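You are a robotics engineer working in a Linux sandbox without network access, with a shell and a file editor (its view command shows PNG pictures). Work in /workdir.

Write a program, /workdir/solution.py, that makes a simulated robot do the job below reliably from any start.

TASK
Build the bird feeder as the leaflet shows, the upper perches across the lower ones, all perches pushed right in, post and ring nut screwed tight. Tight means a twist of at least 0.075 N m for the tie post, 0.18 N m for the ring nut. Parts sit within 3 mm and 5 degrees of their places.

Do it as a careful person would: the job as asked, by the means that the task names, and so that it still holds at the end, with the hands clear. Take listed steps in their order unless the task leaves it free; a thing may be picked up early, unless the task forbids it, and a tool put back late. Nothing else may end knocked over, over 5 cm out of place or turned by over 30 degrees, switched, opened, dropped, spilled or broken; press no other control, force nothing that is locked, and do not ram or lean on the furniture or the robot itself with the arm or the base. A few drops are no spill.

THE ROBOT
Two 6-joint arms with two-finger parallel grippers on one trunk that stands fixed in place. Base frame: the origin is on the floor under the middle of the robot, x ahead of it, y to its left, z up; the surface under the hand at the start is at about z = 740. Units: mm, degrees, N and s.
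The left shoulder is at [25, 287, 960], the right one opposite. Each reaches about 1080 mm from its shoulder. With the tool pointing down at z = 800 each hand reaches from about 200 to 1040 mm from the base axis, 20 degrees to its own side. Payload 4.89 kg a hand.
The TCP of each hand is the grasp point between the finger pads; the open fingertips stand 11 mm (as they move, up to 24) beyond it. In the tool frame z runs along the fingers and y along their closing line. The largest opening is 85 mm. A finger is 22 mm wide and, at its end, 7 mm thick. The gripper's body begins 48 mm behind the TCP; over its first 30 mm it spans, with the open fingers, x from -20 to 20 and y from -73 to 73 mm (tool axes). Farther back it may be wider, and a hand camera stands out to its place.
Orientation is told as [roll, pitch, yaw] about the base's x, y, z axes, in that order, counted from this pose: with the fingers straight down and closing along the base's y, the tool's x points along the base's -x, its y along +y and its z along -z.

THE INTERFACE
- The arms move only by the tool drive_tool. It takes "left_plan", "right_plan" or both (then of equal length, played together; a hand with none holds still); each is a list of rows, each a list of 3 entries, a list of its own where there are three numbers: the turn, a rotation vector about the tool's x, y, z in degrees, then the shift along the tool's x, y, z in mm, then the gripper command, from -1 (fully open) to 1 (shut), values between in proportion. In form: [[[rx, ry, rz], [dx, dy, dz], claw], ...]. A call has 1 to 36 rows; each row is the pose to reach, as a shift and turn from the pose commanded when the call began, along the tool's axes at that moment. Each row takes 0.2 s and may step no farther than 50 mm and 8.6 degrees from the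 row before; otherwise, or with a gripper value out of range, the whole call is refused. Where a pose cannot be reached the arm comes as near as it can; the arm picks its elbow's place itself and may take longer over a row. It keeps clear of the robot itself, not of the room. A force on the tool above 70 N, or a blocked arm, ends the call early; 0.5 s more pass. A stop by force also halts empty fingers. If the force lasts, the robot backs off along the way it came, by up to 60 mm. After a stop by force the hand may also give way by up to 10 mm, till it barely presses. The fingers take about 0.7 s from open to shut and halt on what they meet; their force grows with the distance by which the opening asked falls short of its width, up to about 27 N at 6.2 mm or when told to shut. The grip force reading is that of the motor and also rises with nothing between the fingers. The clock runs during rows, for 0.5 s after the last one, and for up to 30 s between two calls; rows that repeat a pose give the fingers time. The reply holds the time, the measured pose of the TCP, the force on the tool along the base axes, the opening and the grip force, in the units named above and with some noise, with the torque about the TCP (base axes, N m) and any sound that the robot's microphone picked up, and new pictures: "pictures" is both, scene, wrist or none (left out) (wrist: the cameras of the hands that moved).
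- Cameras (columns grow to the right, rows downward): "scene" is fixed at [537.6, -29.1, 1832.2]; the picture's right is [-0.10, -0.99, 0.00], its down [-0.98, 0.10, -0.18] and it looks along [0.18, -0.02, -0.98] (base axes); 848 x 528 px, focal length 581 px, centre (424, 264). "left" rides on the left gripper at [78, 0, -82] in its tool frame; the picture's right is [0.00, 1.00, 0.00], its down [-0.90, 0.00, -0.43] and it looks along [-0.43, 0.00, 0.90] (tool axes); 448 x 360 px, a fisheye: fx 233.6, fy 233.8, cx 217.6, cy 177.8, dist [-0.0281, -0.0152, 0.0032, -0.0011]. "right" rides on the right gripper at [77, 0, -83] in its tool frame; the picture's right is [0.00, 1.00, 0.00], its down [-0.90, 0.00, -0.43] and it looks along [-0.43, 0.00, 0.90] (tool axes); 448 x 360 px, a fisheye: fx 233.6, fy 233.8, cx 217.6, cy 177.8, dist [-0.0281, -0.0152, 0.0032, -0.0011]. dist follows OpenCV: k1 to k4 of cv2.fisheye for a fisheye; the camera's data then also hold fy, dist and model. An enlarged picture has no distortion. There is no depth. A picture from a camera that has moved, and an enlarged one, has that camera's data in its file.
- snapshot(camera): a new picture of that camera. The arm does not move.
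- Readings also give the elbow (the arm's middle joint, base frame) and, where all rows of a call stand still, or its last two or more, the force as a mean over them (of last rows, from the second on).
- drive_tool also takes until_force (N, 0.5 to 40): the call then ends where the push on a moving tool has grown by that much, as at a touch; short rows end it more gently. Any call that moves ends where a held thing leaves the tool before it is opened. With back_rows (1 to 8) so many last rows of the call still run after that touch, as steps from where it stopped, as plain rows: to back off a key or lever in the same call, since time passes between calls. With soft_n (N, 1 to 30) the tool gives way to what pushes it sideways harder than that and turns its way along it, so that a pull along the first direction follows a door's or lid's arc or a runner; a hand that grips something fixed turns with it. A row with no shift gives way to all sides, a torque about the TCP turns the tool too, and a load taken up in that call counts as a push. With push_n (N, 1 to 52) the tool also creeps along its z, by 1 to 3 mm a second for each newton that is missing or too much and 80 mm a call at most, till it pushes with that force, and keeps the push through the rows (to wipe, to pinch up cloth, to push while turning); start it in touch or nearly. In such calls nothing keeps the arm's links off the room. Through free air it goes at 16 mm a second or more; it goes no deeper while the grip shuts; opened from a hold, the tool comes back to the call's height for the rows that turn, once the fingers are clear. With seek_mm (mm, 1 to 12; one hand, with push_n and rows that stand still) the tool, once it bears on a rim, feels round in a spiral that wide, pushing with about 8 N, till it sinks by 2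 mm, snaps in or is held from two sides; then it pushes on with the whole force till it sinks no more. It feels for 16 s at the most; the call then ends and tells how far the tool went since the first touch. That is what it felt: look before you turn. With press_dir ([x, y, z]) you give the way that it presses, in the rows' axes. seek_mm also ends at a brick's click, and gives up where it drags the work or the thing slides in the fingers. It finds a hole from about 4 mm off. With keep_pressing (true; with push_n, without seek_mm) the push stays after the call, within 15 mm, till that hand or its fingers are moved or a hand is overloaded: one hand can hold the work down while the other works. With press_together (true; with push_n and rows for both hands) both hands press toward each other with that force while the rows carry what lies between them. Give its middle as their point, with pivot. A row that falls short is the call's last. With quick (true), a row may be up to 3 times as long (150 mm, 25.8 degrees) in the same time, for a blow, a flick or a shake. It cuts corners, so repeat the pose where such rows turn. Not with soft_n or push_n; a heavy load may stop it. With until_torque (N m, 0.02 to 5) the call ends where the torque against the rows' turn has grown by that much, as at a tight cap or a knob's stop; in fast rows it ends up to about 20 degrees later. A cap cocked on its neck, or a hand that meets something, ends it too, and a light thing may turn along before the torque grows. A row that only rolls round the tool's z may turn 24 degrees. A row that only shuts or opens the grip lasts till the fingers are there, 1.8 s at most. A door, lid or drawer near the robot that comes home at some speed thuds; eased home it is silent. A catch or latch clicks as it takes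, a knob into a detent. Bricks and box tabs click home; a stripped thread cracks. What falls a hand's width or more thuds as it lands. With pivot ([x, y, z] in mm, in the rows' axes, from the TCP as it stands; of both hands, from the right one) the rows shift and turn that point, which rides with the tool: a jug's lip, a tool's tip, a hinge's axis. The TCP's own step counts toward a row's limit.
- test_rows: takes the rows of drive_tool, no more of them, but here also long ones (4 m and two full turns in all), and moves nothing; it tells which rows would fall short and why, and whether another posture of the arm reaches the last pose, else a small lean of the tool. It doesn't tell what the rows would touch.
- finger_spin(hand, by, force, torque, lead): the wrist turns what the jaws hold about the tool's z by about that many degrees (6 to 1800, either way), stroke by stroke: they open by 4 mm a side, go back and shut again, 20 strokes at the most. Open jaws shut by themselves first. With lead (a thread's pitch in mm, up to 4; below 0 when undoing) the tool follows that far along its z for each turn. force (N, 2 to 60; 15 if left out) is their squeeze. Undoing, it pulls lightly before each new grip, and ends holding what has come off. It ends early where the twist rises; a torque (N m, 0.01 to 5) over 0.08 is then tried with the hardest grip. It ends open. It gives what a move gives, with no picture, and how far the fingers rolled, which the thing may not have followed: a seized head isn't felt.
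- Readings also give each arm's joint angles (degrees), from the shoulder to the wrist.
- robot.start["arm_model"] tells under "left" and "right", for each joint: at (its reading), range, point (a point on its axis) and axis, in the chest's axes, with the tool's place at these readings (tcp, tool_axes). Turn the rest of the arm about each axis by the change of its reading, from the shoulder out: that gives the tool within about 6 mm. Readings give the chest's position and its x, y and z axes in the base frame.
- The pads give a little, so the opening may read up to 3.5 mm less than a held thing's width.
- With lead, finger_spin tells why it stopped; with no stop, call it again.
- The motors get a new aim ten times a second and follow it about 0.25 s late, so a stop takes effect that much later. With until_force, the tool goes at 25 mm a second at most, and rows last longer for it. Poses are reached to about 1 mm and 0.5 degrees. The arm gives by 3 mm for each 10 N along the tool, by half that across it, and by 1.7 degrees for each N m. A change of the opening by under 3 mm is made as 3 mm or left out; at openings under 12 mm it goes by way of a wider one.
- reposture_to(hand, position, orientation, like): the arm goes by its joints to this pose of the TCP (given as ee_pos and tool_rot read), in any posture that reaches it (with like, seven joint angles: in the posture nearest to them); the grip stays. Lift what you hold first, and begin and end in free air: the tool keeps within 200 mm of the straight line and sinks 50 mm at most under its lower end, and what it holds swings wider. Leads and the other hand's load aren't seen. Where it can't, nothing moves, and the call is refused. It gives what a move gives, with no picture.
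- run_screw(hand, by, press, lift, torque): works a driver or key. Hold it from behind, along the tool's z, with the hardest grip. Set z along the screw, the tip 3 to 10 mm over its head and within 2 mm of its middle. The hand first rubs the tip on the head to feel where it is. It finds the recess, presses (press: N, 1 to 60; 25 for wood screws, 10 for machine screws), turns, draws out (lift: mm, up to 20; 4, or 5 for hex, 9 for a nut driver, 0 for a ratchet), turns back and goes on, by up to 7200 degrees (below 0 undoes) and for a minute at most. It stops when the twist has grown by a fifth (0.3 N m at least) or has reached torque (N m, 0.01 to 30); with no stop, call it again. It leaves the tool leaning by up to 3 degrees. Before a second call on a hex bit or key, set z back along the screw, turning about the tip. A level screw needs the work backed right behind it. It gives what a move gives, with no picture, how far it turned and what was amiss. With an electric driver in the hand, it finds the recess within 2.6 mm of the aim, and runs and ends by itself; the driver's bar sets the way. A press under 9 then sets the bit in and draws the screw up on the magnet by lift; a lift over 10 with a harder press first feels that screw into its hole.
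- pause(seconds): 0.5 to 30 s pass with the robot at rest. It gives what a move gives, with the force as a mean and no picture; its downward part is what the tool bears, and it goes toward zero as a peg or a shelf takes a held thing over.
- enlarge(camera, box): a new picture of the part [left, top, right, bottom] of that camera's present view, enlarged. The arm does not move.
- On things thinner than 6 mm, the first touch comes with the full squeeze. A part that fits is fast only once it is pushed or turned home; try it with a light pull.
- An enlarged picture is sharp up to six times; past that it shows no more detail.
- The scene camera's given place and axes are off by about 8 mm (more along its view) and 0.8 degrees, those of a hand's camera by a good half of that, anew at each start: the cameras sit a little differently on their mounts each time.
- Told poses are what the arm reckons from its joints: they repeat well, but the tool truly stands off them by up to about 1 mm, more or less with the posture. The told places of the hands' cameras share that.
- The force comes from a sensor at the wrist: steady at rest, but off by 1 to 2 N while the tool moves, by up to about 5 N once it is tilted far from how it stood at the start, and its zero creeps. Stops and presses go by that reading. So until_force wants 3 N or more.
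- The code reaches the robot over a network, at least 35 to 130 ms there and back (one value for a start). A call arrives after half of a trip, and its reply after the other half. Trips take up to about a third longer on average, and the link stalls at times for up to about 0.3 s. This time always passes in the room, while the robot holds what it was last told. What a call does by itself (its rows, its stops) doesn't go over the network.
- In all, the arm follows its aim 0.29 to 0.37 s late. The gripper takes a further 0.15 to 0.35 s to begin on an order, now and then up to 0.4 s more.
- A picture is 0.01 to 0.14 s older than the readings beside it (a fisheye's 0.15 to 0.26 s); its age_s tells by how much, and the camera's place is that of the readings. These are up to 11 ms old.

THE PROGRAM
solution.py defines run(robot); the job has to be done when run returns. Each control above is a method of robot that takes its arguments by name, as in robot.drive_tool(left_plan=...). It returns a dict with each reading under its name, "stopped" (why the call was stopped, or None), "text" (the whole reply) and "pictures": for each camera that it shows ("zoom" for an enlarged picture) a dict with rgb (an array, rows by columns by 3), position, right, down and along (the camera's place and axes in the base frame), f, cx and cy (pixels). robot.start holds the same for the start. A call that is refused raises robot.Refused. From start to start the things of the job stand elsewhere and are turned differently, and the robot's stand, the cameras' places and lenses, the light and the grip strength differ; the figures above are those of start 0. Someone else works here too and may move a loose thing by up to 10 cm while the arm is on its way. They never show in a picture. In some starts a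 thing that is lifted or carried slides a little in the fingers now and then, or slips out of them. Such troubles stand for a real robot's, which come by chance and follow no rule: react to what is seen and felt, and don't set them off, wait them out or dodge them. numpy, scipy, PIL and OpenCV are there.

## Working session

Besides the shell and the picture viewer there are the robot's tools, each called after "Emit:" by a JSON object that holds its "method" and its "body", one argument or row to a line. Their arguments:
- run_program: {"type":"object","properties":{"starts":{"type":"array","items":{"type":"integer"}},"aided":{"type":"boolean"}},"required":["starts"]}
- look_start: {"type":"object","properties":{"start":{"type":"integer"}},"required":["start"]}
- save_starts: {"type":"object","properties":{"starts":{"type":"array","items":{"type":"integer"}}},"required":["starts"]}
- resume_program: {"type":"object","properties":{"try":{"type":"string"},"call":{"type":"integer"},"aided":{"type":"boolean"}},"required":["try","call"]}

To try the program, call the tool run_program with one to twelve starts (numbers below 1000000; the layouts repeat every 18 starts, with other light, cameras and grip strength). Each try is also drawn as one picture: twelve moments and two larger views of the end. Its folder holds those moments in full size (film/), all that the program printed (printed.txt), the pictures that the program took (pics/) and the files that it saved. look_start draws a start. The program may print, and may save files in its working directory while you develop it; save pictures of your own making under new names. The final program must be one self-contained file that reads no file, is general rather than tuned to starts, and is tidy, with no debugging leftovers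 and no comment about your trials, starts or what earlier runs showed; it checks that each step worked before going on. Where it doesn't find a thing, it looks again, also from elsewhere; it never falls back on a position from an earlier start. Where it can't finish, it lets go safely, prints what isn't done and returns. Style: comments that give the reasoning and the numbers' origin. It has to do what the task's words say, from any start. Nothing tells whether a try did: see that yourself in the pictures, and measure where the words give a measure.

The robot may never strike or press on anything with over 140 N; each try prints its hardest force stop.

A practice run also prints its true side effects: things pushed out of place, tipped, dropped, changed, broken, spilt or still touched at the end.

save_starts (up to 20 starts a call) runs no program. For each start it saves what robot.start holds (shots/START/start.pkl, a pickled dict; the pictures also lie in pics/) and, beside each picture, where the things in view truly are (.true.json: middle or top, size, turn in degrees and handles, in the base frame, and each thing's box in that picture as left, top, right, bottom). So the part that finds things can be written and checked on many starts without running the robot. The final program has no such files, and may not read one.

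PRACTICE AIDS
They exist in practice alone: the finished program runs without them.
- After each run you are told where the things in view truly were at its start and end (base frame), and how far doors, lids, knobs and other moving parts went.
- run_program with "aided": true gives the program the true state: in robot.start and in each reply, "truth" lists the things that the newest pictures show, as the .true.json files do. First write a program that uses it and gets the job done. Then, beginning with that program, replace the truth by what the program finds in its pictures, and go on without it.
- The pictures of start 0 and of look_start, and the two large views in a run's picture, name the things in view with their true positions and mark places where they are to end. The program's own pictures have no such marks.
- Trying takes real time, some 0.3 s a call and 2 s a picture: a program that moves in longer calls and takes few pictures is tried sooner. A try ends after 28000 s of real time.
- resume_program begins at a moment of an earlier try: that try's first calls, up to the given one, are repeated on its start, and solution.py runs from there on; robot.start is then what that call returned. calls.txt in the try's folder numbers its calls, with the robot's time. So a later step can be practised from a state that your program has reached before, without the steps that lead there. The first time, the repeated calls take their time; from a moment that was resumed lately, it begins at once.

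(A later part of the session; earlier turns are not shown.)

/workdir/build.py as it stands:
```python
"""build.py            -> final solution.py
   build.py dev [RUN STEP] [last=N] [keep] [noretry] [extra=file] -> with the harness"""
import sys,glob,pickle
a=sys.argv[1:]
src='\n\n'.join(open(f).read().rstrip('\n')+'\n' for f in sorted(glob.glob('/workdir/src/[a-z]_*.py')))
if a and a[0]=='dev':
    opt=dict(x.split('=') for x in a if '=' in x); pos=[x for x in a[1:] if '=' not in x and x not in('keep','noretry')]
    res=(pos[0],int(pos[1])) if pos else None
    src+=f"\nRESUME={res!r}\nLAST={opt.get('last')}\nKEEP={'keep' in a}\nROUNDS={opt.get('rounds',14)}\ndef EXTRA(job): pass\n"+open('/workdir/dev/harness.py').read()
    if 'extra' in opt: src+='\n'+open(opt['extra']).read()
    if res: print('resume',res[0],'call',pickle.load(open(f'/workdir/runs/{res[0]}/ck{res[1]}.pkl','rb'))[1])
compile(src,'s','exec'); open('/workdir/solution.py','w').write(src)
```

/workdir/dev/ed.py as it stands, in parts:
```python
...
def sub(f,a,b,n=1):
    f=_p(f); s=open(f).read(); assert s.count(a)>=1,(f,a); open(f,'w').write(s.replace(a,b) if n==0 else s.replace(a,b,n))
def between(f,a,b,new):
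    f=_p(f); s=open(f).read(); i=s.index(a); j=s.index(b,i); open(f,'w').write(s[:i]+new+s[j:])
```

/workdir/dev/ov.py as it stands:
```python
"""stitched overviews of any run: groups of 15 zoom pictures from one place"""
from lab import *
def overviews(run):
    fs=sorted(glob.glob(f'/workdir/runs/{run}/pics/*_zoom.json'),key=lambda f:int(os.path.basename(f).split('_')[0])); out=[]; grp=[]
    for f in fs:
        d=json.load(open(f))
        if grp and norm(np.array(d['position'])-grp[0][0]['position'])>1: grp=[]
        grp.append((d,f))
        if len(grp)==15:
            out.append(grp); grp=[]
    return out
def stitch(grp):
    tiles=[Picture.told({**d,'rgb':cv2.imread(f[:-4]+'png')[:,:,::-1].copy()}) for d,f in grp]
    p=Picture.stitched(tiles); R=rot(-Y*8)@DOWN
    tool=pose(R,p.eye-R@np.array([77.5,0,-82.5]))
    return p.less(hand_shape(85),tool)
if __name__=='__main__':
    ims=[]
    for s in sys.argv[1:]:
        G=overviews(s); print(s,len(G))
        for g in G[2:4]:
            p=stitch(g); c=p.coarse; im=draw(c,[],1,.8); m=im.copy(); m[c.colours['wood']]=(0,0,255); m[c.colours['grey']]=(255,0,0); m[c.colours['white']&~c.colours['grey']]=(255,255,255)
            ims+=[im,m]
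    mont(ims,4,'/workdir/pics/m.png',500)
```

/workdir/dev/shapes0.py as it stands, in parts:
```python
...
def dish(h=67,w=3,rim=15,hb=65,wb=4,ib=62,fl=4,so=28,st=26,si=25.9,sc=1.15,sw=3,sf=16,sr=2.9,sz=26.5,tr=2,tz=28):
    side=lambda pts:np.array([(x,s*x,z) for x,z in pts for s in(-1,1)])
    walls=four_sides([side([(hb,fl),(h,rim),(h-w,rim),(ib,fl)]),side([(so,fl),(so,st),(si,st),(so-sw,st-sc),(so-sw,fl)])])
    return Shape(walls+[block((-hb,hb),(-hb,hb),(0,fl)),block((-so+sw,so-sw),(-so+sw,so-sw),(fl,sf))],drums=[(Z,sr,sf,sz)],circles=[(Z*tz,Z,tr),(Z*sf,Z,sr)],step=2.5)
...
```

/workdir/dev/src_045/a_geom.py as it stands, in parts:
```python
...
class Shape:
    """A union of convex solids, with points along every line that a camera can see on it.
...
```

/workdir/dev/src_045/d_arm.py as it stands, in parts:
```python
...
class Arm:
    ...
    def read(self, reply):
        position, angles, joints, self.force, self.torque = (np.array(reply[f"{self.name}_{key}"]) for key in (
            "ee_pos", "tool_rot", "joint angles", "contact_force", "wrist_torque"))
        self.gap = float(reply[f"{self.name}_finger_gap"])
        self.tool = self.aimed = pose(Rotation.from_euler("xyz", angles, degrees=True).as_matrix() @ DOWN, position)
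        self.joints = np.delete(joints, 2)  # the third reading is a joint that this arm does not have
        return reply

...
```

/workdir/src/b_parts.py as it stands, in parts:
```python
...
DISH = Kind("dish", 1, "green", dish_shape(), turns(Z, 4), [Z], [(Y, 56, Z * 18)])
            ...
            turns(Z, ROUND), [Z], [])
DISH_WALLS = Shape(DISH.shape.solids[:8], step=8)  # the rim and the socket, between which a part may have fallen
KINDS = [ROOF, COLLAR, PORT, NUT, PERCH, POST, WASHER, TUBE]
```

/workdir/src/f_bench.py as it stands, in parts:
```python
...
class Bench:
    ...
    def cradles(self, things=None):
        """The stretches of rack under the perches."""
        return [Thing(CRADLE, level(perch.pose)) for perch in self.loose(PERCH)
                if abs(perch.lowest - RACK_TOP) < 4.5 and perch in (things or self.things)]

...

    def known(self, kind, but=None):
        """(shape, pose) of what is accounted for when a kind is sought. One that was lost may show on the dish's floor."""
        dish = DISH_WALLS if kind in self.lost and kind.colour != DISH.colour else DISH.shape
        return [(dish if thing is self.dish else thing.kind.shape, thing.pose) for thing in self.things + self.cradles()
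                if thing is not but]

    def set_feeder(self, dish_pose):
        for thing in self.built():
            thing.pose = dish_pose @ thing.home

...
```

```bash
cd /workdir; grep -n "overlap\|CRADLE" src/*.py; sed -n '/^def find/,$p' src/c_vision.py; sed -n 300,345p src/f_bench.py
```

```text
src/b_parts.py:77:CRADLE = Kind("rack", 0, "any", Shape([block((x - 4, x + 4), ys, zs) for x in (-12, 26) for ys, zs in (
src/c_vision.py:324:def overlap(a, at_a, b, at_b):
src/c_vision.py:382:            if fit.count and not any(overlap(shape, T, other, at) for other, at in known if other is not CRADLE.shape):
src/c_vision.py:429:                rivals = [other for other in fits if overlap(shape, fit.pose, shape, other.pose)]
src/d_arm.py:216:        """A picture of all the table that lies before the fingers, from tiles of 22 degrees that overlap a little."""
src/f_bench.py:64:        return [Thing(CRADLE, level(perch.pose)) for perch in self.loose(PERCH)
def find(pictures, kind, wanted, known, within, upset=False):
    """Fits of up to wanted parts of a kind that lie loose in any of the pictures, best first.

    within(point, margin) tells whether a part may lie at a point. upset: one may have fallen or been knocked over.
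    """
    shape, fits, smaller = kind.shape, [], [picture.coarse for picture in pictures]
    width = int(min(shape.radius, 60) * smaller[0].scale(smaller[0].at_height(smaller[0].size / 2, TRAY))) | 1
    telling = kind.colour in TELLING
    # Edges alone are weak evidence, unless they are new, so a part without a telling colour is first sought as it usually lies.
    usual, unusual = (LIKELY - .03, LIKELY - .03) if pictures[0].earlier else (LIKELY, SURE)
    for ups, least in [(kind.ups, LIKELY)] if telling else [(kind.ups[:1], usual), (kind.ups[1:] * upset, unusual)]:
        if sum(fit.merit > SURE for fit in fits) >= wanted or not ups:
            break
        poses = [T for up in ups for T in resting_poses(kind, up, TRAY)]
        height, looks = apply(poses[0], shape.middle)[2], 0
        lures = [coarse.colours[kind.colour].astype(np.float32) if telling else
                 coarse.without(known).likeness(shape, poses[::1 + len(poses) // 20], height, within) for coarse in smaller]
        # A flat view shows a part's flanks, which lures more than its top does, but it is the worse view.
        for lure, coarse in zip(lures, smaller):
            lure *= coarse.steepness * cv2.dilate(coarse.colours[kind.colour].astype(np.uint8), np.ones((width // 3, width // 3)))
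            for other, T in known:
                lure[coarse.silhouette(other, T, 3 * telling)] = 0
        for _ in range(400):
            heats = np.array([cv2.blur(lure, (width, width)) if telling else lure for lure in lures])
            k, row, column = np.unravel_index(heats.argmax(), heats.shape)
            sure = [(shape, fit.pose) for fit in fits if fit.merit > SURE]
            if len(sure) >= wanted or heats.max() < .04 or looks >= 12 + 4 * wanted:
                break
            spot = smaller[k].at_height([column, row], height)
            looks += within(spot, 20)
            fit = within(spot, 20) and recognise(pictures[k], kind, ups, spot, known + sure)
            if fit and fit.merit > least and within(apply(fit.pose, shape.middle), 10):
                rivals = [other for other in fits if overlap(shape, fit.pose, shape, other.pose)]
                if all(other.merit < fit.merit for other in rivals):
                    fits = [other for other in fits if other not in rivals] + [fit]
                if fit.merit > SURE and fit in fits:
                    # What was found may be a neighbour of what drew the look, so the spot stays open.
                    for lure, coarse in zip(lures, smaller):
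                        lure[coarse.silhouette(shape, fit.pose, 3)] = 0
                    continue
            cv2.circle(lures[k], (int(column), int(row)), int(.7 * width), 0, -1)
    return sorted(fits, key=lambda fit: -fit.merit)[:wanted]


def depth_in(mask):
    """For each cell of the table's grid, how many mm it lies inside a mask."""
    return 4 * cv2.distanceTransform(mask.astype(np.uint8), cv2.DIST_L2, 5)


class Table:
    """The table top, from a left and a right picture of it: its front edge, its ends, and where it is bare.

    The left end is at a wall, the right one at a sink. leaflet is the pose of the card that stands on it.
    """

    def __init__(self, pictures):
        self.xs, self.ys = np.arange(480, 1240, 4.0), np.arange(-800, 800, 4.0)
        self.grid = block(self.xs, self.ys, (0,)).reshape(len(self.xs), -1, 3)

        def where(colour):
            left, right = (sample(picture.coarse.colours[colour].astype(np.uint8), picture.coarse.project(self.grid + Z * TABLE))
                           for picture in pictures)
            # Seams and knots are no obstacles, hence the median.
            return cv2.medianBlur(np.where(self.grid[..., 1] > 0, left, right), 5) > 0

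        wood, tan, grey = where("wood"), where("tan"), where("grey")  # tan takes in the wood's glossy stripes
        # Under a part there is whichever shows nearest to it, wood or tray.
        self.bare = cv2.medianBlur((depth_in(~tan) < depth_in(~grey)).astype(np.uint8), 7) > 0
        # The trays leave a rim of bare wood along the front edge, and the floor before it has none.
        self.front = self.xs[np.argmax(tan[:, np.abs(self.ys) < 400].mean(1) > .6)]
        along = self.ys[wood[(self.xs > self.front) & (self.xs < self.front + 400)].mean(0) > .4]
        if np.ptp(np.r_[along, 0]) < 800 or self.front > 800:
            raise Trouble("the table is not to be made out")
        self.end, self.wall = along.min(), along.max()
        self.leaflet = self._card((where("white") & (self.ys > self.end) & (self.ys < self.wall)).astype(np.float32) - wood)

    def _card(self, whiteness):
        """Its lower edge is where a band as wide as the card is white, with wood before it and at its ends."""
        band = np.full((13, 113), -.6, np.float32)
        band[:5], band[5:, 4:-4] = -1, 1
        best = (-np.inf,)
        for yaw in range(-25, 26):  # it faces the robot
            turning = cv2.getRotationMatrix2D((200, 130), -yaw, 1)
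            scores = cv2.filter2D(cv2.warpAffine(whiteness, turning, whiteness.shape[::-1]), -1, band, anchor=(56, 5))
            row, column = np.unravel_index(scores.argmax(), scores.shape)
            best = max(best, (scores.max(), yaw, *cv2.invertAffineTransform(turning) @ [column, row - .5, 1]))
        _, yaw, column, row = best
        return pose(rot(Z * yaw), [self.xs[0] + 4 * row, self.ys[0] + 4 * column, TABLE])

    def height(self, points):
        """The height of the table or tray under each point."""
        rows, columns = np.clip((points[:, :2] - self.grid[0, 0, :2]) // 4, 0, np.array(self.bare.shape) - 1).astype(int).T
        return np.where(self.bare[rows, columns], TABLE, TRAY)

    def off_ends(self, points):
        """How far points are from the wall and the sink. Both end about level with the table's front edge."""
        x, y, z = np.moveaxis(points, -1, 0)
        return np.maximum(np.minimum(self.wall - y, np.maximum(y - self.end, z - SINK)), self.front - 40 - x)

    def holds(self, point, margin):
        """May a part lie at this point? Not right at the ends, whose lines would pass for a perch or a post."""
        x, y = point[:2]
        return bool(min(x - self.front, self.front + 560 - x, y - self.end - 50, self.wall - 50 - y) > -margin)
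        kind, shape, middle = thing.kind, thing.kind.shape, apply(fit.pose, thing.kind.shape.middle)
        ups = [fit.pose[:3, :3] @ up for up in kind.ups]
        if kind in (PERCH, POST, WASHER):
            # A round part lies on any of its sides.
            axis = fit.pose[:3, 0 if kind is PERCH else 2]
            ups.append(unit(Z - axis * axis[2]))
        up = max(ups, key=lambda up: up[2])
        flat = about(shift(middle), turn(unit(np.cross(up, Z)) * angle(up, Z))) @ fit.pose
        lowest, sight, fits = apply(flat, shape.corners)[:, 2].min(), unit(middle - picture.eye), []
        floors = {FOOT: [TRAY], PERCH: [RACK_TOP, TRAY, TABLE]}.get(kind, [TRAY, TABLE])
        # A perch has few lines, and fits well at any distance.
        reach, least = (17, .7 * fit.score) if kind is PERCH else (7, .87 * fit.score)
        for floor in [TABLE + 3.8, TABLE + 15] if self.is_on_feeder(thing) else floors:  # the dish's floor and its rim
            # A tray's edge tilts the post by only 2 degrees.
            if angle(up, Z) < (1.5 if kind is POST else max(5, 200 / shape.radius)) and abs(floor - lowest) < reach:
                expected = shift(sight * (floor - lowest) / min(sight[2], -.3)) @ flat
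                if DISH.shape.distance(apply(inv(self.dish.pose) @ expected, shape.skin)).min() > -1.2:
                    fits.append(self.refit(picture, thing, [2, 2, .3, .3, .3, 2], None, hands, expected))
        return max([other for other in fits if other.score > least], key=lambda other: other.score, default=fit)

    def look_at_part(self, arm, thing):
        """Measures a loose part and its neighbours from nearby."""
        seen = self.sign_of(thing)
        kind, radius = seen.kind, seen.kind.shape.radius
        picture = arm.picture(seen.middle, radius + 15)
        fit = self.refit(picture, seen, [4, 4, 4, 4, 4, 4], hands=[arm])
        if kind in (PORT, NUT) or len(kind.ups) > 1 and fit.score < SURE:
            # From above, a small part's ways of lying are easily mixed up.
            rival = recognise(picture.beyond(self.table.front + 4), kind, kind.ups, thing.middle, self.known(kind, thing) + [arm.hand])
            if rival and rival.merit > fit.score - .05 and not near_alike(kind, rival.pose, fit.pose, 3, 6):
                fit = max(fit, self.refit(picture, thing, [2] * 6, None, [arm], rival.pose), key=lambda fit: fit.score)
        settled = self.settle(picture, seen, fit, [arm])
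        if kind is PERCH and settled.score < SURE:
            # So are a perch's ends.
            flipped = self.refit(picture, thing, [4] * 6, None, [arm], about(shift(thing.middle), turn(Z * 180)) @ thing.pose)
            settled = max(settled, self.settle(picture, thing, flipped, [arm]), key=lambda fit: fit.score)
        # On bare wood a perch has faint edges, but its deeper colour shows.
        if not (fit.holds or settled.holds or kind is PERCH and settled.score > .18 and picture.coloured(kind, settled.pose, [])[0] > .65):
            self.reject(thing)
            raise Trouble(f"a {thing.kind.name} is not where it was")
        self.relocate(thing, settled.pose)
        thing.measured = True
        if self.beside(thing) and seen is thing:
            picture = arm.picture(thing.middle, 120)
            for other in self.beside(thing):
                fit = self.refit(picture, other, [3, 3, 3, 2, 2, 2], hands=[arm])
```

```bash
cd /workdir/dev; cat > /tmp/e1.py <<'EOF'
exec(open('/workdir/dev/ed.py').read())
sub('b_parts','DISH_WALLS = Shape(DISH.shape.solids[:8], step=8)  # the rim and the socket, between which a part may have fallen\n','')
between('f_bench','    def known(self, kind, but=None):','    def set_feeder','''    def known(self, kind, but=None):
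        """(shape, pose) of what is accounted for when a kind is sought. A lost one of another colour may show in the dish."""
        left_out = [but] + [self.dish] * (kind in self.lost and kind.colour != DISH.colour)
        return [(thing.kind.shape, thing.pose) for thing in self.things + self.cradles() if thing not in left_out]

''')
EOF
python3 /tmp/e1.py; cat ed.py; sed -n 86,100p ../src/f_bench.py; cat dry2.py | head -60; cat t_tilt.py | head -20
```

```text
def _p(f): return '/workdir/'+f if '/' in f else f'/workdir/src/{f}.py'
def sub(f,a,b,n=1):
    f=_p(f); s=open(f).read(); assert s.count(a)>=1,(f,a); open(f,'w').write(s.replace(a,b) if n==0 else s.replace(a,b,n))
def between(f,a,b,new):
    f=_p(f); s=open(f).read(); i=s.index(a); j=s.index(b,i); open(f,'w').write(s[:i]+new+s[j:])

    def misled(self, kind, point):
        return sum(other is kind and norm((place - point)[:2]) < 15 for other, place in self.mistaken)

    def known(self, kind, but=None):
        """(shape, pose) of what is accounted for when a kind is sought. A lost one of another colour may show in the dish."""
        left_out = [but] + [self.dish] * (kind in self.lost and kind.colour != DISH.colour)
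        return [(thing.kind.shape, thing.pose) for thing in self.things + self.cradles() if thing not in left_out]

    def set_feeder(self, dish_pose):
        for thing in self.built():
            thing.pose = dish_pose @ thing.home

    def room(self, arm, without=(), more=()):
        """The obstacles for an arm. Unless it holds the feeder, the other arm is parked before this one moves."""
"""planning only; prints loaded routes that rise well above both ends"""
import sys
runs=sys.argv[1:]; sys.argv=['x']
src=open('/workdir/dev/relay.py').read(); exec(src[:src.index('run,step=sys.argv')])
_r=lab.route; stats=[]; margins=[]
def route(arm,target,room,margin=25):
    t0=time.time(); P=_r(arm,target,room,margin); margins.append(margin)
    if arm.load and margin==25:
        m=np.array([apply(T@arm.hold,arm.load.kind.shape.middle) for T in [arm.tool]+P]); over=m[:,2].max()-max(m[0,2],m[-1,2],840)
        stats.append((arm.load.kind.name,len(P),round(over),round(m[:,0].min()-room.table.front),min(margins),round(time.time()-t0,1)))
    if margin==25: margins.clear()
    return P
lab.route=route
for run in runs:
    j=load(run,1); j.__class__=M; j.robot=Rob(j); j.trace=[]; t0=time.time(); msgs=[]; lab.print=lambda *a: msgs.append(a[0][:70]); stats.clear()
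    for a in j.arms: a.robot=j.robot
    try:
        while j.steps_left() and j.work(6): pass
    except KeyError: pass
    print(run,[n for n,_ in j.steps_left()],msgs,'rows',sum(s[1] for s in stats),[s for s in stats if s[2]>60 or s[3]<15 or s[4]<25 or s[5]>3],f'{time.time()-t0:.0f}s',flush=True)
from ck import *
run='045_start217'; j=load(run,11)
j.set_feeder(about(shift(j.dish.pose[:3,3]),turn(Z*180))@j.dish.pose); j.set_feeder(shift(np.r_[706.4,16.4,740]-j.dish.pose[:3,3])@j.dish.pose)
def pic(call,p,r):
    told=callpic(run,call); T=toolpose(p,r); return told.seen_from(about(T,j.left.mount)@told.camera)
P=[pic(508,[790.9,139,817.4],[-28,-42,-81]),pic(610,[762.2,108.2,853.5],[0,-20,-100]),pic(614,[765.7,100.7,846.7],[-20,2,0])]
known=[(t.kind.shape,t.pose) for t in j.built() if t is not j.dish]
UPS=[unit(u) for u in block(*[(-1,0,1)]*3) if u.any()]
ims=[]
for p in P:
    t0=time.time(); f=recognise(p,PORT,PORT.ups,np.array([753,38,762.]),known); t1=time.time()
    g=recognise(p,PORT,UPS,np.array([753,38,762.]),known)
    for x in (f,g):
        if x: print(round(x.merit,2),round(x.score,2),apply(x.pose,PORT.shape.middle),x.pose[2,:3],p.coarse.coloured(PORT,x.pose,known))
        else: print(None)
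    print(t1-t0,time.time()-t1)
    ims.append(draw(p,[(PORT.shape,x.pose) for x in (f,g) if x],1))
cv2.imwrite('/workdir/pics/t.png',np.hstack([cv2.resize(i,(420,420)) for i in ims]))
```

```bash
cd /workdir; cat src/g_hands.py
```

```text
# ------------------------------------------------------------------ handling
# The moves that every step is made of.

def from_above(height, width):
    """The one grasp that can spin a round part: along its axis, with the fingertips at that height on it."""
    return np.array([pose(DOWN, Z * (height + fingertip(width)))]), np.array([width]), np.zeros(1)


SPIN_GRASP = {POST: from_above(166, 13), NUT: from_above(3, 24)}
# The tool's poses, leaning every way, that have the shut fingertips on the origin.
POKES = np.array([turn(Z * yaw) @ turn(Y * tilt) @ pose(DOWN) @ turn(Z * roll) @ shift(-Z * fingertip(0))
                  for yaw in range(0, 360, 30) for tilt in (10, 30, 50) for roll in range(0, 360, 90)])


class Hands(Bench):
    def close_on(self, arm, tool, width):
        """From the standoff, goes in and shuts the jaws."""
        arm.open_to(width + OPEN)
        arm.move(tool @ shift(-Z * STANDOFF))
        if arm.feel(tool, 5, 5) > 2.5:
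            self.shunned.append(tool)
            arm.move(tool @ shift(-Z * STANDOFF))
            raise Trouble("a finger met something on its way in")
        arm.grip(0)
        # The pads give, so the opening may read up to 3.5 mm under the width.
        if not width - 4.5 < arm.gap < width + 2:
            self.shunned.append(tool)
            shut = arm.gap
            self.let_go(arm, max(width, shut))
            raise Trouble(f"the jaws shut to {shut:.0f} mm on a part of {width:.0f} mm")
        arm.width = arm.gap

    def let_go(self, arm, width=None):
        arm.load = arm.goal = None
        arm.open_to(min((width or arm.width) + OPEN, WIDEST))
        if self.steadying is arm:
            self.steadying = None
        arm.move(arm.tool @ shift(-Z * STANDOFF), 12)

    def wariness(self, tools):
        """A cost for grasps that are like one that went wrong."""
        return sum((4 * (farness(tools, tool) < .2) for tool in self.shunned), np.zeros(len(tools)))

    def reach_for(self, arm, plan_for, look):
        """Goes to the standoff of a plan, looks, and plans again, until what it sees from there bears the plan out.

        plan_for(extra) plans with a further cost for the tool's poses. Returns the pose that it took hold at, or None.
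        """
        plan = plan_for(self.wariness)
        for looks in range(5):
            if plan is None:
                break
            standoff = plan[2][0] @ shift(-Z * STANDOFF)
            if looks and farness(arm.tool, standoff) < .4:
                self.close_on(arm, plan[2][0], plan[1])
                return plan[2][0]
            arm.open_to(min(arm.gap, plan[1] + OPEN))
            self.travel(arm, standoff)
            arm.open_to(plan[1] + OPEN)
            look()
            here = arm.tool @ shift(Z * STANDOFF)
            plan = plan_for(lambda tools: self.wariness(tools) + np.minimum(farness(tools, here), 1) * (2 + 2 * looks))
        return None

    # -- loose parts

    def lying_site(self, arm, thing, extra):
        # What is threaded on the post has to rise over its tip.
        posts = [post for post in self.built(POST) if norm((post.middle - thing.middle)[:2]) < 15]
        rise = max([45] + [apply(post.pose, POST.shape.corners)[:, 2].max() + 15 - thing.lowest for post in posts])
        lift = [shift(Z * up) for up in np.linspace(0, rise, int(rise / 30) + 2)]
        floor = np.clip(thing.lowest, TABLE, TRAY)
        return Site([thing.pose @ S for S in thing.kind.alike], lift, self.room(arm, [thing]), floor, extra)

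    def free_site(self, arm, kind, side, onward=None):
        """Free, flat places near one side of the feeder to lay a part down, best the way up that it is built in.

        onward(poses): what it will cost to go on from each.
        """
        table, grid, radius, lift = self.table, self.table.grid, kind.shape.radius, [shift(Z * up) for up in (0, 45)]
        for holder in self.loose(HOLDER) if kind is POST and arm.load and arm.load.pose[2, 2] > .9 else ():
            site = Site([level(holder.pose) @ S for S in kind.alike], lift, self.room(arm, [holder]))
            if choose(arm.side, arm.grasp, [site]):
                return site
        flat = np.maximum(depth_in(table.bare), depth_in(~table.bare))
        points = np.vstack([thing.cloud[::4] for thing in self.things + self.cradles() if thing is not arm.load])
        apart = cKDTree(points[:, :2]).query(grid[..., :2], distance_upper_bound=radius + 90)[0]
        crowded = np.maximum(radius + 90 - apart, 0) / 15 + np.maximum(radius + 20 - flat, 0) / 4
        inside = (grid[..., 0] > table.front + radius + 30) & (grid[..., 0] < table.front + 400) & (grid[..., 1] < table.wall - 150)
        crowded[~inside | (grid[..., 1] < table.end + 100) | (flat < .7 * radius) | (apart < radius + 12)] = np.inf
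        # Without its holder the post would not stand.
        ups, poses, drops, bias = kind.ups[1:] if kind is POST else kind.ups, [], [], []
        # The last place is one that the arm itself reaches well. Farther out than 750 mm, an arm cannot lean its hand every way.
        for near in [side] * 4 + [arm.side]:
            cost = crowded + norm(grid[..., :2] - self.dish.pose[:2, 3] - [20, 220 * near], axis=2) / 150 + 6 * (near != side)
            cost += np.maximum(norm(grid[..., :2] - PAN[:2] * [1, near], axis=2) - 750, 0) / 30
            cell = np.unravel_index(cost.argmin(), cost.shape)
            for up in ups:
                lying = resting_poses(kind, up, TRAY)[0]
                for yaw, S in itertools.product(range(0, 360, 30), kind.alike[::6] if len(kind.alike) == ROUND else kind.alike):
                    poses.append(shift(grid[cell]) @ turn(Z * yaw) @ lying @ S)
                    drops.append(shift(Z * (TABLE - TRAY) * table.bare[cell]))
                    # Across a tray's edge it would lie aslant.
                    bias.append(cost[cell] + angle(up, Z) / 12 + 8 * np.ptp(table.height(apply(poses[-1], kind.shape.corners))) / 9)
            # The last resort for a load is to set it down as it hangs under the hand, and leave it to topple.
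            for yaw in range(0, 360, 30) if arm.load else ():
                hanging = turn(Z * yaw) @ pose(DOWN) @ arm.hold
                poses.append(shift(grid[cell] + Z * (TRAY - apply(hanging, kind.shape.corners)[:, 2].min(initial=-26))) @ hanging)
                drops.append(shift(Z * (TABLE - TRAY) * table.bare[cell]))
                bias.append(cost[cell] + 40)
            crowded[norm(grid - grid[cell], axis=2) < 90] = np.inf
        poses = np.array(poses)
        bias = np.array(bias) + (np.minimum(onward(poses), 25) if onward else 0)
        # If it is laid down once more, the way it lay before did not serve.
        bias += sum(5 * (farness(poses, pose(T[:3, :3] @ S[:3, :3]), np.inf) < .8) for T in self.laid for S in kind.alike[:4])
        # A fingertip may touch down first; the part then sinks the last few mm when it is let go.
        return Site(np.array(drops) @ poses, lift, self.room(arm), TABLE - 7, None, bias)

    def take(self, things, arms, site_for):
        """Takes that one of some like parts, and by the arm, that suits site_for(arm) best; tells whether it did."""
        # One that lies on the feeder is in the way of any other.
        things = [thing for thing in things if self.is_on_feeder(thing)] or things
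        best = (np.inf,)
        for arm in arms:
            site = site_for(arm)
            for thing in things:
                plan = choose(arm.side, grasps_of(thing.kind), [self.lying_site(arm, thing, self.wariness), site], best[0] - .3)
                best = (plan[0], arm, thing, site) if plan else best
        if np.isinf(best[0]):
            return False
        _, arm, thing, site = best
        kind, before, misgrips = thing.kind, thing.pose, len(self.shunned)
        try:
            tool = self.reach_for(arm, lambda extra: choose(arm.side, grasps_of(kind), [self.lying_site(arm, thing, extra), site]),
                                  lambda: self.look_at_part(arm, thing))
            if tool is None:
                # Seen from nearby it lies otherwise, so the choice is open again.
                return not np.allclose(before, thing.pose, atol=1.5) and self.take(self.loose(kind), arms, site_for)
        finally:
            self.mistaken += [(kind, thing.middle)] * (len(self.shunned) - misgrips)
        lift = self.lying_site(arm, thing, None).way[-1]
        self.things += self.cradles([thing])
        arm.load, thing.measured = thing, False
        # Where the hand stands a little off the grasp, the pads have drawn the part into line between them.
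        arm.hold = arm.taken = inv(tool @ motion(six(inv(tool) @ arm.tool) * [1, 0, 1, 0, 1, 0])) @ thing.pose
        arm.move(lift @ arm.tool, 8)
        return True

    def take_hindrance(self, kind):
        """Takes up a part that leaves no room for a finger (25 mm) beside one of a kind; tells whether it did."""
        near = [(cKDTree(thing.cloud).query(other.cloud)[0].min(), other) for thing in self.loose(kind) for other in self.beside(thing)]
        return any(self.take([other], self.arms, lambda arm: self.free_site(arm, other.kind, arm.side))
                   for gap, other in sorted(near, key=lambda pair: pair[0]) if gap < 25 and other.kind is not kind)

    def nudge(self, thing):
        """Drags a part that no grasp gets at 30 mm into the open, with the shut fingertips resting on it."""
        cloud, middle = thing.cloud, thing.middle
        top = cloud[cloud[:, 2] > cloud[:, 2].max() - 4].mean(0)
        for arm in sorted(self.arms, key=lambda arm: arm.side * (self.dish.middle - middle)[1]):
            room = self.room(arm, [thing])
            tall = cKDTree(room.points[room.points[:, 2] > middle[2], :2])
            way = max(circle(0, Z, 30, 12)[0], key=lambda way: min(tall.query((middle + way)[:2])[0], (middle + way)[0] - self.table.front))
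            site = Site([shift(top)], [shift(way * share) for share in (0, .5, 1)], room, TABLE)
            plan = choose(arm.side, (POKES, *np.zeros((2, len(POKES)))), [site])
            if plan:
                arm.grip(0)
                self.travel(arm, plan[2][0] @ shift(-Z * STANDOFF))
                if arm.feel(plan[2][0] @ shift(Z * 6), 4, 3) < 20:
                    arm.drive(arm.line(shift(way) @ arm.tool, 3), push_n=5, press_dir=(-arm.tool[2, :3]).tolist())
                arm.move(arm.tool @ shift(-Z * STANDOFF), 12)
                return

    def lay(self, arm, site=None):
        """Puts the load down at a free place."""
        plan = choose(arm.side, arm.grasp, [site or self.free_site(arm, arm.load.kind, arm.side)])
        if plan is None:
            raise Trouble(f"there is no place to put the {arm.load.kind.name} down")
        self.travel(arm, shift(Z * 45) @ plan[2][0])
        # It may be a tray's height lower than it looked.
        left = arm.feel(shift(Z * (TABLE - TRAY - 4)) @ plan[2][0], 4, 2.5)
        if arm.load.kind is POST and arm.load.pose[2, 2] > .9 and left > 22:
            arm.seek(-Z, 8, 8)  # it stands on its holder's rim
        self.laid.append(arm.load.pose)
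        self.let_go(arm)

    def fetch(self, kind, arms, site_for):
        """Gets a part into one of the given hands, held so that it suits site_for(arm); returns the arm and the plan.

        Both are None if a part first had to be sought, measured, or laid down in a better way.
        """
        def relay_site(arm):
            return self.free_site(arm, kind, (arm if arm in arms else arms[0]).side, lambda poses: np.min(
                [handiness(hand.side, grasps_of(kind), site_for(hand), poses) for hand in arms], axis=0))

        steadying = self.steadying
        if not any(arm.load for arm in self.arms) and not self.take(self.loose(kind), arms, site_for):
            self.free_feeder()
            if not self.loose(kind):
                self.scout(kind)
            # Seen from afar, a part may seem to lie worse than it does.
            rough = [thing for thing in self.loose(kind) if not thing.measured]
            for thing in rough:
                self.inspect(thing)
            if rough:
                return None, None
            if not (self.take(self.loose(kind), self.arms, relay_site) or self.take_hindrance(kind)):
                for thing in self.loose(kind)[:1]:
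                    self.nudge(thing)
                for thing in self.loose(kind):
                    self.reject(thing)
                raise Trouble(f"no {kind.name} can be taken")
        arm = self.left if self.left.load else self.right
        plan = self.steadying is steadying and arm in arms and arm.load.kind is kind and choose(arm.side, arm.grasp, [site_for(arm)])
        if plan:
            return arm, plan
        self.free_feeder()
        self.lay(arm, relay_site(arm) if arm.load.kind is kind else None)
        return None, None

    # -- the feeder as a whole

    def free_feeder(self):
        if self.steadying:
            self.let_go(self.steadying)

    def effort(self, arm, member, more=(), cost=None):
        """The cost of the best hold on one of the feeder's parts."""
        site = Site([member.pose @ S for S in member.kind.alike], [np.eye(4)], self.room(arm, [member], more), TABLE, cost)
        return (choose(arm.side, grasps_of(member.kind), [site]) or [np.inf])[0]

    def hold_feeder(self, arm, member, grasps, way=lambda dish: [np.eye(4)], more=(), cost=lambda tools: 0):
        """Takes hold of one of the feeder's parts, so as to allow the motions way(the dish's pose)."""
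        def plan_for(extra):
            moves = way(self.dish.pose)
            room = self.room(arm, self.built() if len(moves) > 1 else [member], more)
            site = Site([member.pose @ S for S in member.kind.alike], moves, room, TABLE, lambda tools: extra(tools) + cost(tools))
            return choose(arm.side, grasps, [site])

        if arm.load:
            self.lay(arm)
        if self.reach_for(arm, plan_for, lambda: self.find_feeder(arm)) is None:
            raise Trouble(f"there is no safe way to take hold of the {member.kind.name}")

    def move_feeder(self, member, grasps, yaw):
        """Carries the feeder, just clear of what is in its way, to its place (or back there) and to a heading."""
        points = np.vstack([thing.cloud for thing in self.things + self.cradles() if thing.home is None])
        passed = cKDTree(np.linspace(self.dish.pose[:2, 3], self.place, 20)).query(points[:, :2])[0] < 100
        lift = points[passed, 2].max(initial=TRAY) + 8 - TABLE  # the arm sags by up to 3 mm under its weight

        def way(dish):
            # A half turn goes clockwise, so that it could only tighten the thread that it is turned by.
            swing = (yaw - six(level(dish))[5] + 225) % 360 - 225
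            moves = [shift(share * (np.r_[self.place, 0] - dish[:3, 3] * [1, 1, 0])) @ about(shift(dish[:3, 3]), turn(Z * swing * share))
                     for share in np.linspace(0, 1, 7)]
            return [np.eye(4)] + [shift(Z * lift) @ move for move in moves] + moves[-1:]

        arm = self.nearer_arm(self.dish.middle)
        self.hold_feeder(arm, member, grasps, way)
        hold, poses = inv(arm.tool) @ self.dish.pose, [move @ arm.tool for move in way(self.dish.pose)]
        steps = [A @ motion(six(inv(A) @ B) * share) for A, B in zip(poses[1:-2], poses[2:-1]) for share in np.arange(1, 6) / 5]
        member.done = False  # if the feeder is not seen to have followed, that thread has to be tightened again
        try:
            arm.follow(arm.line(poses[1], 5))
            arm.follow(steps)
        finally:
            arm.feel(shift(Z * (poses[0][2, 3] - 1 - arm.tool[2, 3])) @ arm.tool, 4, 2.5)
            self.set_feeder(on_table(arm.tool @ hold))
            self.let_go(arm)
        self.find_feeder(arm)
        member.done = True

    def face(self, direction, side):
        """Turns the feeder by its post (or nut) until a direction, given in the dish's axes, points at an arm's side."""
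        if angle(self.dish.pose[:3, :3] @ direction, Y * side) > 12:
            self.free_feeder()
            top = (self.built(NUT) or self.built(POST))[0]
            self.move_feeder(top, SPIN_GRASP[top.kind], 90 * side - np.degrees(np.arctan2(direction[1], direction[0])))

    def steady(self, members, more=(), height=None):
        """Has the left hand hold the feeder by one of the given parts, from its own side, and if need be near a height."""
        def cost(tools):
            pads = tools[:, 2, 3] + 10 * tools[:, 2, 2]
            return 3 * np.maximum(.6 + tools[:, 1, 2], 0) + (np.abs(pads - height) / 12 if height else 0)

        if self.steadying is None:
            member = min(members, key=lambda member: self.effort(self.left, member, more, cost))
            self.hold_feeder(self.left, member, grasps_of(member.kind), more=more, cost=cost)
            self.steadying = self.left
```

```bash
cd /workdir; python3 build.py dev 045_start213 18; cd dev; cat relay.py | head -70; cat ck.py
```

```text
resume 045_start213 call 601
"""relay.py RUN STEP [n] [seed]: planning only; the step's part is dropped every way up at random places"""
from ck import *
import lab, traceback, builtins
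lab._log=lambda *a:None
class Rob:
    class Refused(Exception): pass
    def __init__(s,j):
        s.job=j; s.w={}; s.rep={'stopped':None}
        for a in j.arms: s.put(a.name,a.side,a.tool,a.gap)
    def put(s,nm,sd,T,g):
        q=joints_for(sd,T); q=np.nan_to_num(q)
        s.rep.update({nm+'_ee_pos':T[:3,3],nm+'_tool_rot':Rotation.from_matrix(T[:3,:3]@DOWN).as_euler('xyz',degrees=True),nm+'_finger_gap':g,nm+'_joint angles':np.insert(q,2,0),nm+'_contact_force':np.zeros(3),nm+'_wrist_torque':np.zeros(3)})
    def drive_tool(s,**kw):
        nm='left' if 'left_plan' in kw else 'right'; sd=1 if nm=='left' else -1
        T0=pose(Rotation.from_euler('xyz',s.rep[nm+'_tool_rot'],degrees=True).as_matrix()@DOWN,s.rep[nm+'_ee_pos']); P=T0
        for r,d,c in kw[nm+'_plan']:
            T=T0@pose(rot(r),d); D=six(inv(P)@T); assert norm(D[:3])<=50 and norm(D[3:])<=8.6,D; P=T
        a=s.job.left if sd==1 else s.job.right
        if kw.get('until_force') and a.load and a.load.home is None:
            L=T@a.hold; low=apply(L,a.load.kind.shape.corners)[:,2].min(); fl=floor_at(s.job,apply(L,a.load.kind.shape.middle))
            if low<fl: T=shift(Z*(fl-low))@T
        T=T@motion(RNG.normal(0,[.3,.3,.3,.2,.2,.2]))
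        g=(1-c)*42.5; s.put(nm,sd,T,g if g>0 else s.w[nm]); return dict(s.rep)
    def finger_spin(s,**k): return {**s.rep,"stopped":"torque asked for","text":""}
    def pause(s,**k): return dict(s.rep)
def floor_at(j,p):
    t=j.table; return TABLE if t.bare[int((p[0]-t.xs[0])/4),int((p[1]-t.ys[0])/4)] else TRAY
class M(Job):
    def amiss(s,*a): return None
    def push_in(s,arm,*a): arm.move(s.aim(arm,Z*0))
    def scout(s,kind): raise KeyError('given up')
    def survey(s): pass
    def look_at_part(s,arm,t): t.measured=True
    def look_at_feeder(s,*a): pass
    def find_feeder(s,*a): pass
    def sound(s,*a): pass
    def look_at_load(s,*a): pass
    def close_on(s,arm,tool,width): s.robot.w[arm.name]=width; Job.close_on(s,arm,tool,width)
    def lay(s,arm,site=None):
        t=arm.load; Job.lay(s,arm,site); s.trace.append(f"{arm.name[0]}{t.pose[2,:3].round().astype(int).tolist()}@{t.middle[:2].round().astype(int).tolist()}".replace(' ',''))
RNG=np.random.default_rng(int(sys.argv[4]) if len(sys.argv)>4 else 0)
run,step=sys.argv[1],int(sys.argv[2]); n=int(sys.argv[3]) if len(sys.argv)>3 else 1
from ov import overviews,stitch
table=Table([stitch(g) for g in overviews(run)[2:4]])
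name=load(run,step).steps_left()[0][0]; kind=[k for k in KINDS if name.startswith(k.name)][0]
ups=kind.ups[1:] if kind is POST else kind.ups
for up in ups*n:
    j=load(run,step); j.__class__=M; j.table.bare=table.bare; j.robot=Rob(j); j.trace=[]
    for a in j.arms: a.robot=j.robot
    if j.steadying: j.free_feeder()
    j.things+=j.cradles()
    for t in j.loose(kind): j.things.remove(t)
    pts=np.vstack([t.cloud[::3] for t in j.things]); tree=cKDTree(pts[:,:2]); side=1 if kind in (PORT,COLLAR,TUBE) else -1
    while True:
        p=np.array([j.table.front+RNG.uniform(40,330),j.dish.middle[1]+side*RNG.uniform(-100,420),0])
        T=shift(p)@turn(Z*RNG.uniform(0,360))@resting_poses(kind,up,floor_at(j,p))[0]; t=Thing(kind,T)
        if tree.query(t.cloud[:,:2])[0].min()>15 and t.cloud[:,0].min()>j.table.front: break
    j.things.append(t); t0=time.time(); msgs=[]; lab.print=lambda *a: msgs.append(a[0][:70])
    try: ok=j.work(8)
    except KeyError: ok=False
    print('ok  ' if ok else 'FAIL',name,up.round(1),(p[:2]).round(),round(six(T)[5]),' '.join(j.trace),msgs or '',f'{time.time()-t0:.0f}s',flush=True)
"""load a checkpoint offline"""
from lab import *
import lab
_KINDS = {k.name + str(k.count): k for k in KINDS + [DISH, LEAFLET, HOLDER, FOOT, CRADLE]}; _KINDS["holder1"]=HOLDER
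def _unflat(o, memo):
    if o[0] == '@robot': return None
    if o[0] == '@pic':
        d = pickle.load(open(o[1], 'rb')); return Picture(cv2.imdecode(d[0], 1), *d[1:])
    if o[0] == '@kind': return _KINDS[o[1]]
    if o[0] == '@ref': return memo[o[1]]
    if o[0] == '@obj':
        x = memo[o[1]] = object.__new__(getattr(lab,o[2]))
        for k, v in o[3].items(): setattr(x, k, _unflat(v, memo))
        return x
    if o[0] == '@dict': return dict(_unflat(v, memo) for v in o[1])
    if o[0] == '@seq': return {'list': list, 'tuple': tuple}[o[1]](_unflat(v, memo) for v in o[2])
    return o[1]
def load(run,k):
    j=_unflat(pickle.load(open(f'/workdir/runs/{run}/ck{k}.pkl','rb'))[2],{}); j.__dict__.setdefault('past',k>0); return j
def callpic(run,call):
    """the zoom picture of a call number, with the told camera"""
    calls=[l.split() for l in open(f'/workdir/runs/{run}/calls.txt')]; k=[int(c[0]) for c in calls if c[-1]=='enlarge'].index(call)
    fs=sorted(glob.glob(f'/workdir/runs/{run}/pics/*_zoom.json'),key=lambda f:int(os.path.basename(f).split('_')[0])); f=fs[k]
    return Picture.told({**json.load(open(f)),'rgb':cv2.imread(f[:-4]+'png')[:,:,::-1].copy()})
def toolpose(p,r): return pose(Rotation.from_euler('xyz',r,degrees=True).as_matrix()@DOWN,p)
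```

Emit:
{"method": "resume_program", "body": {
  "try": "045_start213",
  "call": 601
}}

```text
start 213: the program ran to its end; ended at 1710 s after 63 calls; force stops 0; side effects: none; picture: runs/046_start213/film.png
truly, at the start (base frame, mm): seed dish middle [782.0, 47.0, 754.0], turned -98.0 degrees; port collar middle [928.0, 407.0, 778.0], turned -10.0 degrees; feeding port middle [704.0, 408.0, 763.0], turned 57.0 degrees; perch middle [682.0, -180.0, 762.0], turned -92.0 degrees; feeding port middle [821.0, 447.0, 763.0], turned 26.0 degrees; perch middle [724.0, -181.0, 762.0], turned -92.0 degrees; seed tube middle [770.0, 325.0, 769.0], turned 115.0 degrees; port collar middle [899.0, 305.0, 781.0], turned 124.0 degrees; feeding port middle [705.0, 255.0, 763.0], turned -82.0 degrees; perch middle [766.0, -183.0, 762.0], turned -92.0 degrees; feeding port middle [806.0, 185.0, 763.0], turned -42.0 degrees; perch middle [808.0, -184.0, 762.0], turned -92.0 degrees; seed tube middle [662.0, 170.0, 765.0], turned 86.0 degrees; feeder roof middle [963.0, -297.0, 763.0], turned -144.0 degrees; rain washer middle [724.0, -327.0, 753.0], turned 166.0 degrees; tie post middle [776.0, -343.0, 866.0], turned -92.0 degrees
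truly, at the end (base frame, mm): seed dish middle [692.0, 13.0, 754.0], turned -1.0 degrees; port collar middle [693.0, 12.0, 790.0], turned 89.0 degrees; feeding port middle [692.0, -21.0, 800.0], turned -91.0 degrees; perch middle [692.0, -37.0, 775.0], turned -91.0 degrees; feeding port middle [660.0, 12.0, 888.0], turned 179.0 degrees; perch middle [644.0, 12.0, 863.0], turned 180.0 degrees; seed tube middle [693.0, 12.0, 834.0], turned -91.0 degrees; port collar middle [693.0, 11.0, 878.0], turned 179.0 degrees; feeding port middle [693.0, 45.0, 800.0], turned 89.0 degrees; perch middle [693.0, 61.0, 775.0], turned 89.0 degrees; feeding port middle [726.0, 11.0, 888.0], turned -1.0 degrees; perch middle [742.0, 11.0, 863.0], turned 0.0 degrees; seed tube middle [693.0, 12.0, 922.0], turned 89.0 degrees; feeder roof middle [692.0, 12.0, 953.0], turned 89.0 degrees; rain washer middle [693.0, 12.0, 975.0], turned 29.0 degrees; tie post middle [692.0, 13.0, 873.0], turned 135.0 degrees
```

```bash
cd /workdir; ls runs | tail -3; cat runs/046_start213/printed.txt | tail -20; W=170 ./lg 046_start213 18 | grep -v "drive_tool\|enlarge" | tail -40
```

```text
045_start216
045_start217
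046_start213
 plan R 2.5 z[-0. 0.6 -0.8] x[-0. -0.8 -0.6]
 #638 1653s r 2 p[691.2 -107.5 841. ] r[0. -34. 90.] F[2.6 -2.6 0.9] g22.9
 #639 1657s r 15 {'until_force': 5} p[691. -72.2 786.7] r[1. -34. 90.] F[2.6 -3. 1. ] g22.9
 #640 1659s r 1 p[691.2 -72.4 786.7] r[0. -34. 90.] F[4. -3.4 1.2] g11.5
 #641 1660s r 2 p[690.5 -70.9 790.4] r[0. -30. 89.] F[2.2 -2.4 0.3] g11.5
 #642 1663s r 19 {'until_force': 22} p[691. -59.6 790.3] r[0. -30. 89.] F[2.7 -2.1 0.7] g11.5 STOP: the force on the tool changed by as much as was asked
 #643 1665s r 1 p[690.3 -60. 790.2] r[0. -30. 90.] F[2.4 -2.5 1.3] g22.3
 #644 1667s r 9 p[690.6 -92.6 846.1] r[0. -30. 90.] F[1.9 -2.4 0.5] g22.3
 #645 1668s l 1 p[693.2 79.8 781.6] r[1. 47. 90.] F[-0.3 -1. -0.6] g22.3
 #646 1671s l 9 p[693.8 126.8 826. ] r[1. 47. 90.] F[-0.4 -1. -1.1] g22.3
 #647 1676s l 19 p[348.8 399.3 979.8] r[0. -0. 0.] F[0.1 -0.1 -0.1] g22.3
 #648 1682s r 26 p[492.8 -44.9 880.6] r[-0. -45. 0.] F[0.4 0.6 -1.2] g22.3
 #649 fit dish 0.44 n618 at [690.5 13.5 753.8] moved [-0.4 7.8 -0.4 0. -0.1 -0.5]
 #650 fit perch 0.38 n101 at [689.8 -35.6 774.4] moved [-0.2 0.1 0.3 0.2 0. 0.2]
 #650 fit perch 0.38 n103 at [689.8 -36.4 774.4] moved [-0.1 0.9 0.3 0.2 0. 0.1]
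 #650 fit perch 0.38 n103 at [690.1 -36.5 774.3] moved [-8.2 0.4 3.3 -0. -7. 0.7]
 #651 1685s r 7 p[555.9 -36.6 953.9] r[0. -20. -0.] F[-0.3 -0.4 -1.3] g22.3
 #652 fit dish 0.44 n563 at [691.2 13.4 753.4] moved [0.8 -0.1 -0.4 0.2 -0. -0.1]
 #653 fit perch 0.37 n91 at [690.8 -35.7 774. ] moved [-0.4 0. 0.4 0.1 0. 0.1]
 #653 fit perch 0.37 n92 at [690.8 -36.7 774. ] moved [-0.4 1. 0.4 0.1 0. 0.1]
 #653 fit perch 0.36 n98 at [691.2 -36.9 773.5] moved [-8. 0.9 3.1 -0. -5.6 1.5]
 #654 1691s r 18 p[350.6 -400.1 980.2] r[0. -0. 0.] F[0.4 -1.5 -0.5] g22.3
 #655 1695s l 16 p[492.8 60.3 880.3] r[0. -45. -0.] F[-0.9 -1.8 -0.4] g22.3
 #656 fit dish 0.62 n564 at [693.1 13.7 753.9] moved [1.9 0.3 0.5 -0.1 -0. 0.1]
 #657 fit perch 0.58 n98 at [694.2 62.1 774.6] moved [-0.2 0.6 0.2 -0.3 0. -0.3]
 #657 fit perch 0.60 n95 at [694.1 61.9 774.6] moved [-0.1 0.7 0.3 -0.4 0. -0.2]
 #657 fit perch 0.59 n99 at [694.4 62. 774.5] moved [-9.8 -0.4 3. 0. -7.1 -0.9]
 #658 1702s l 26 p[739.9 216. 960.7] r[27. -42. -119.] F[-1.2 -1.1 -0.7] g22.3
 #659 fit dish 0.63 n689 at [693.1 13.7 753.2] moved [0. -0. -0.7 -0. 0.1 -0. ]
 #660 fit perch 0.64 n104 at [742.9 12.6 862. ] moved [-0.5 0.2 0.6 0. 0.1 -0. ]
 #660 fit perch 0.65 n104 at [743. 12.5 862. ] moved [-0.6 0.2 0.6 0. 0.1 -0. ]
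 #660 fit perch 0.64 n105 at [743.1 12.3 862. ] moved [-8.6 -0.4 3.6 0. -6.9 -0.6]
 #661 1704s l 6 p[642.8 216.4 960.6] r[27. -42. -119.] F[-0.3 -1.2 -0.5] g22.3
 #662 fit dish 0.61 n694 at [693.3 13.6 753. ] moved [0.2 -0. -0.2 0.1 -0. -0.1]
 #663 fit perch 0.47 n115 at [644.5 14. 862.3] moved [0.1 0.3 0.9 0. -0.6 0.1]
 #663 fit perch 0.59 n95 at [645.7 14. 862.4] moved [-1.1 0.3 0.9 0. -0.6 0.2]
 #663 fit perch 0.59 n95 at [645.7 13.8 862.3] moved [-10.4 0.5 3.6 -0. -7.4 0.7]
=== 19 end call 663 sim 1704s real
 #664 1710s l 21 p[350. 400.4 979.9] r[0. -0. -0.] F[-0.2 -0.5 -0.3] g22.3
mounts [[3.53, -4.62, 5.83, 0.23, -0.11, 0.29], [2.88, -4.79, -10.45, -0.19, 0.16, 0.1]]
```

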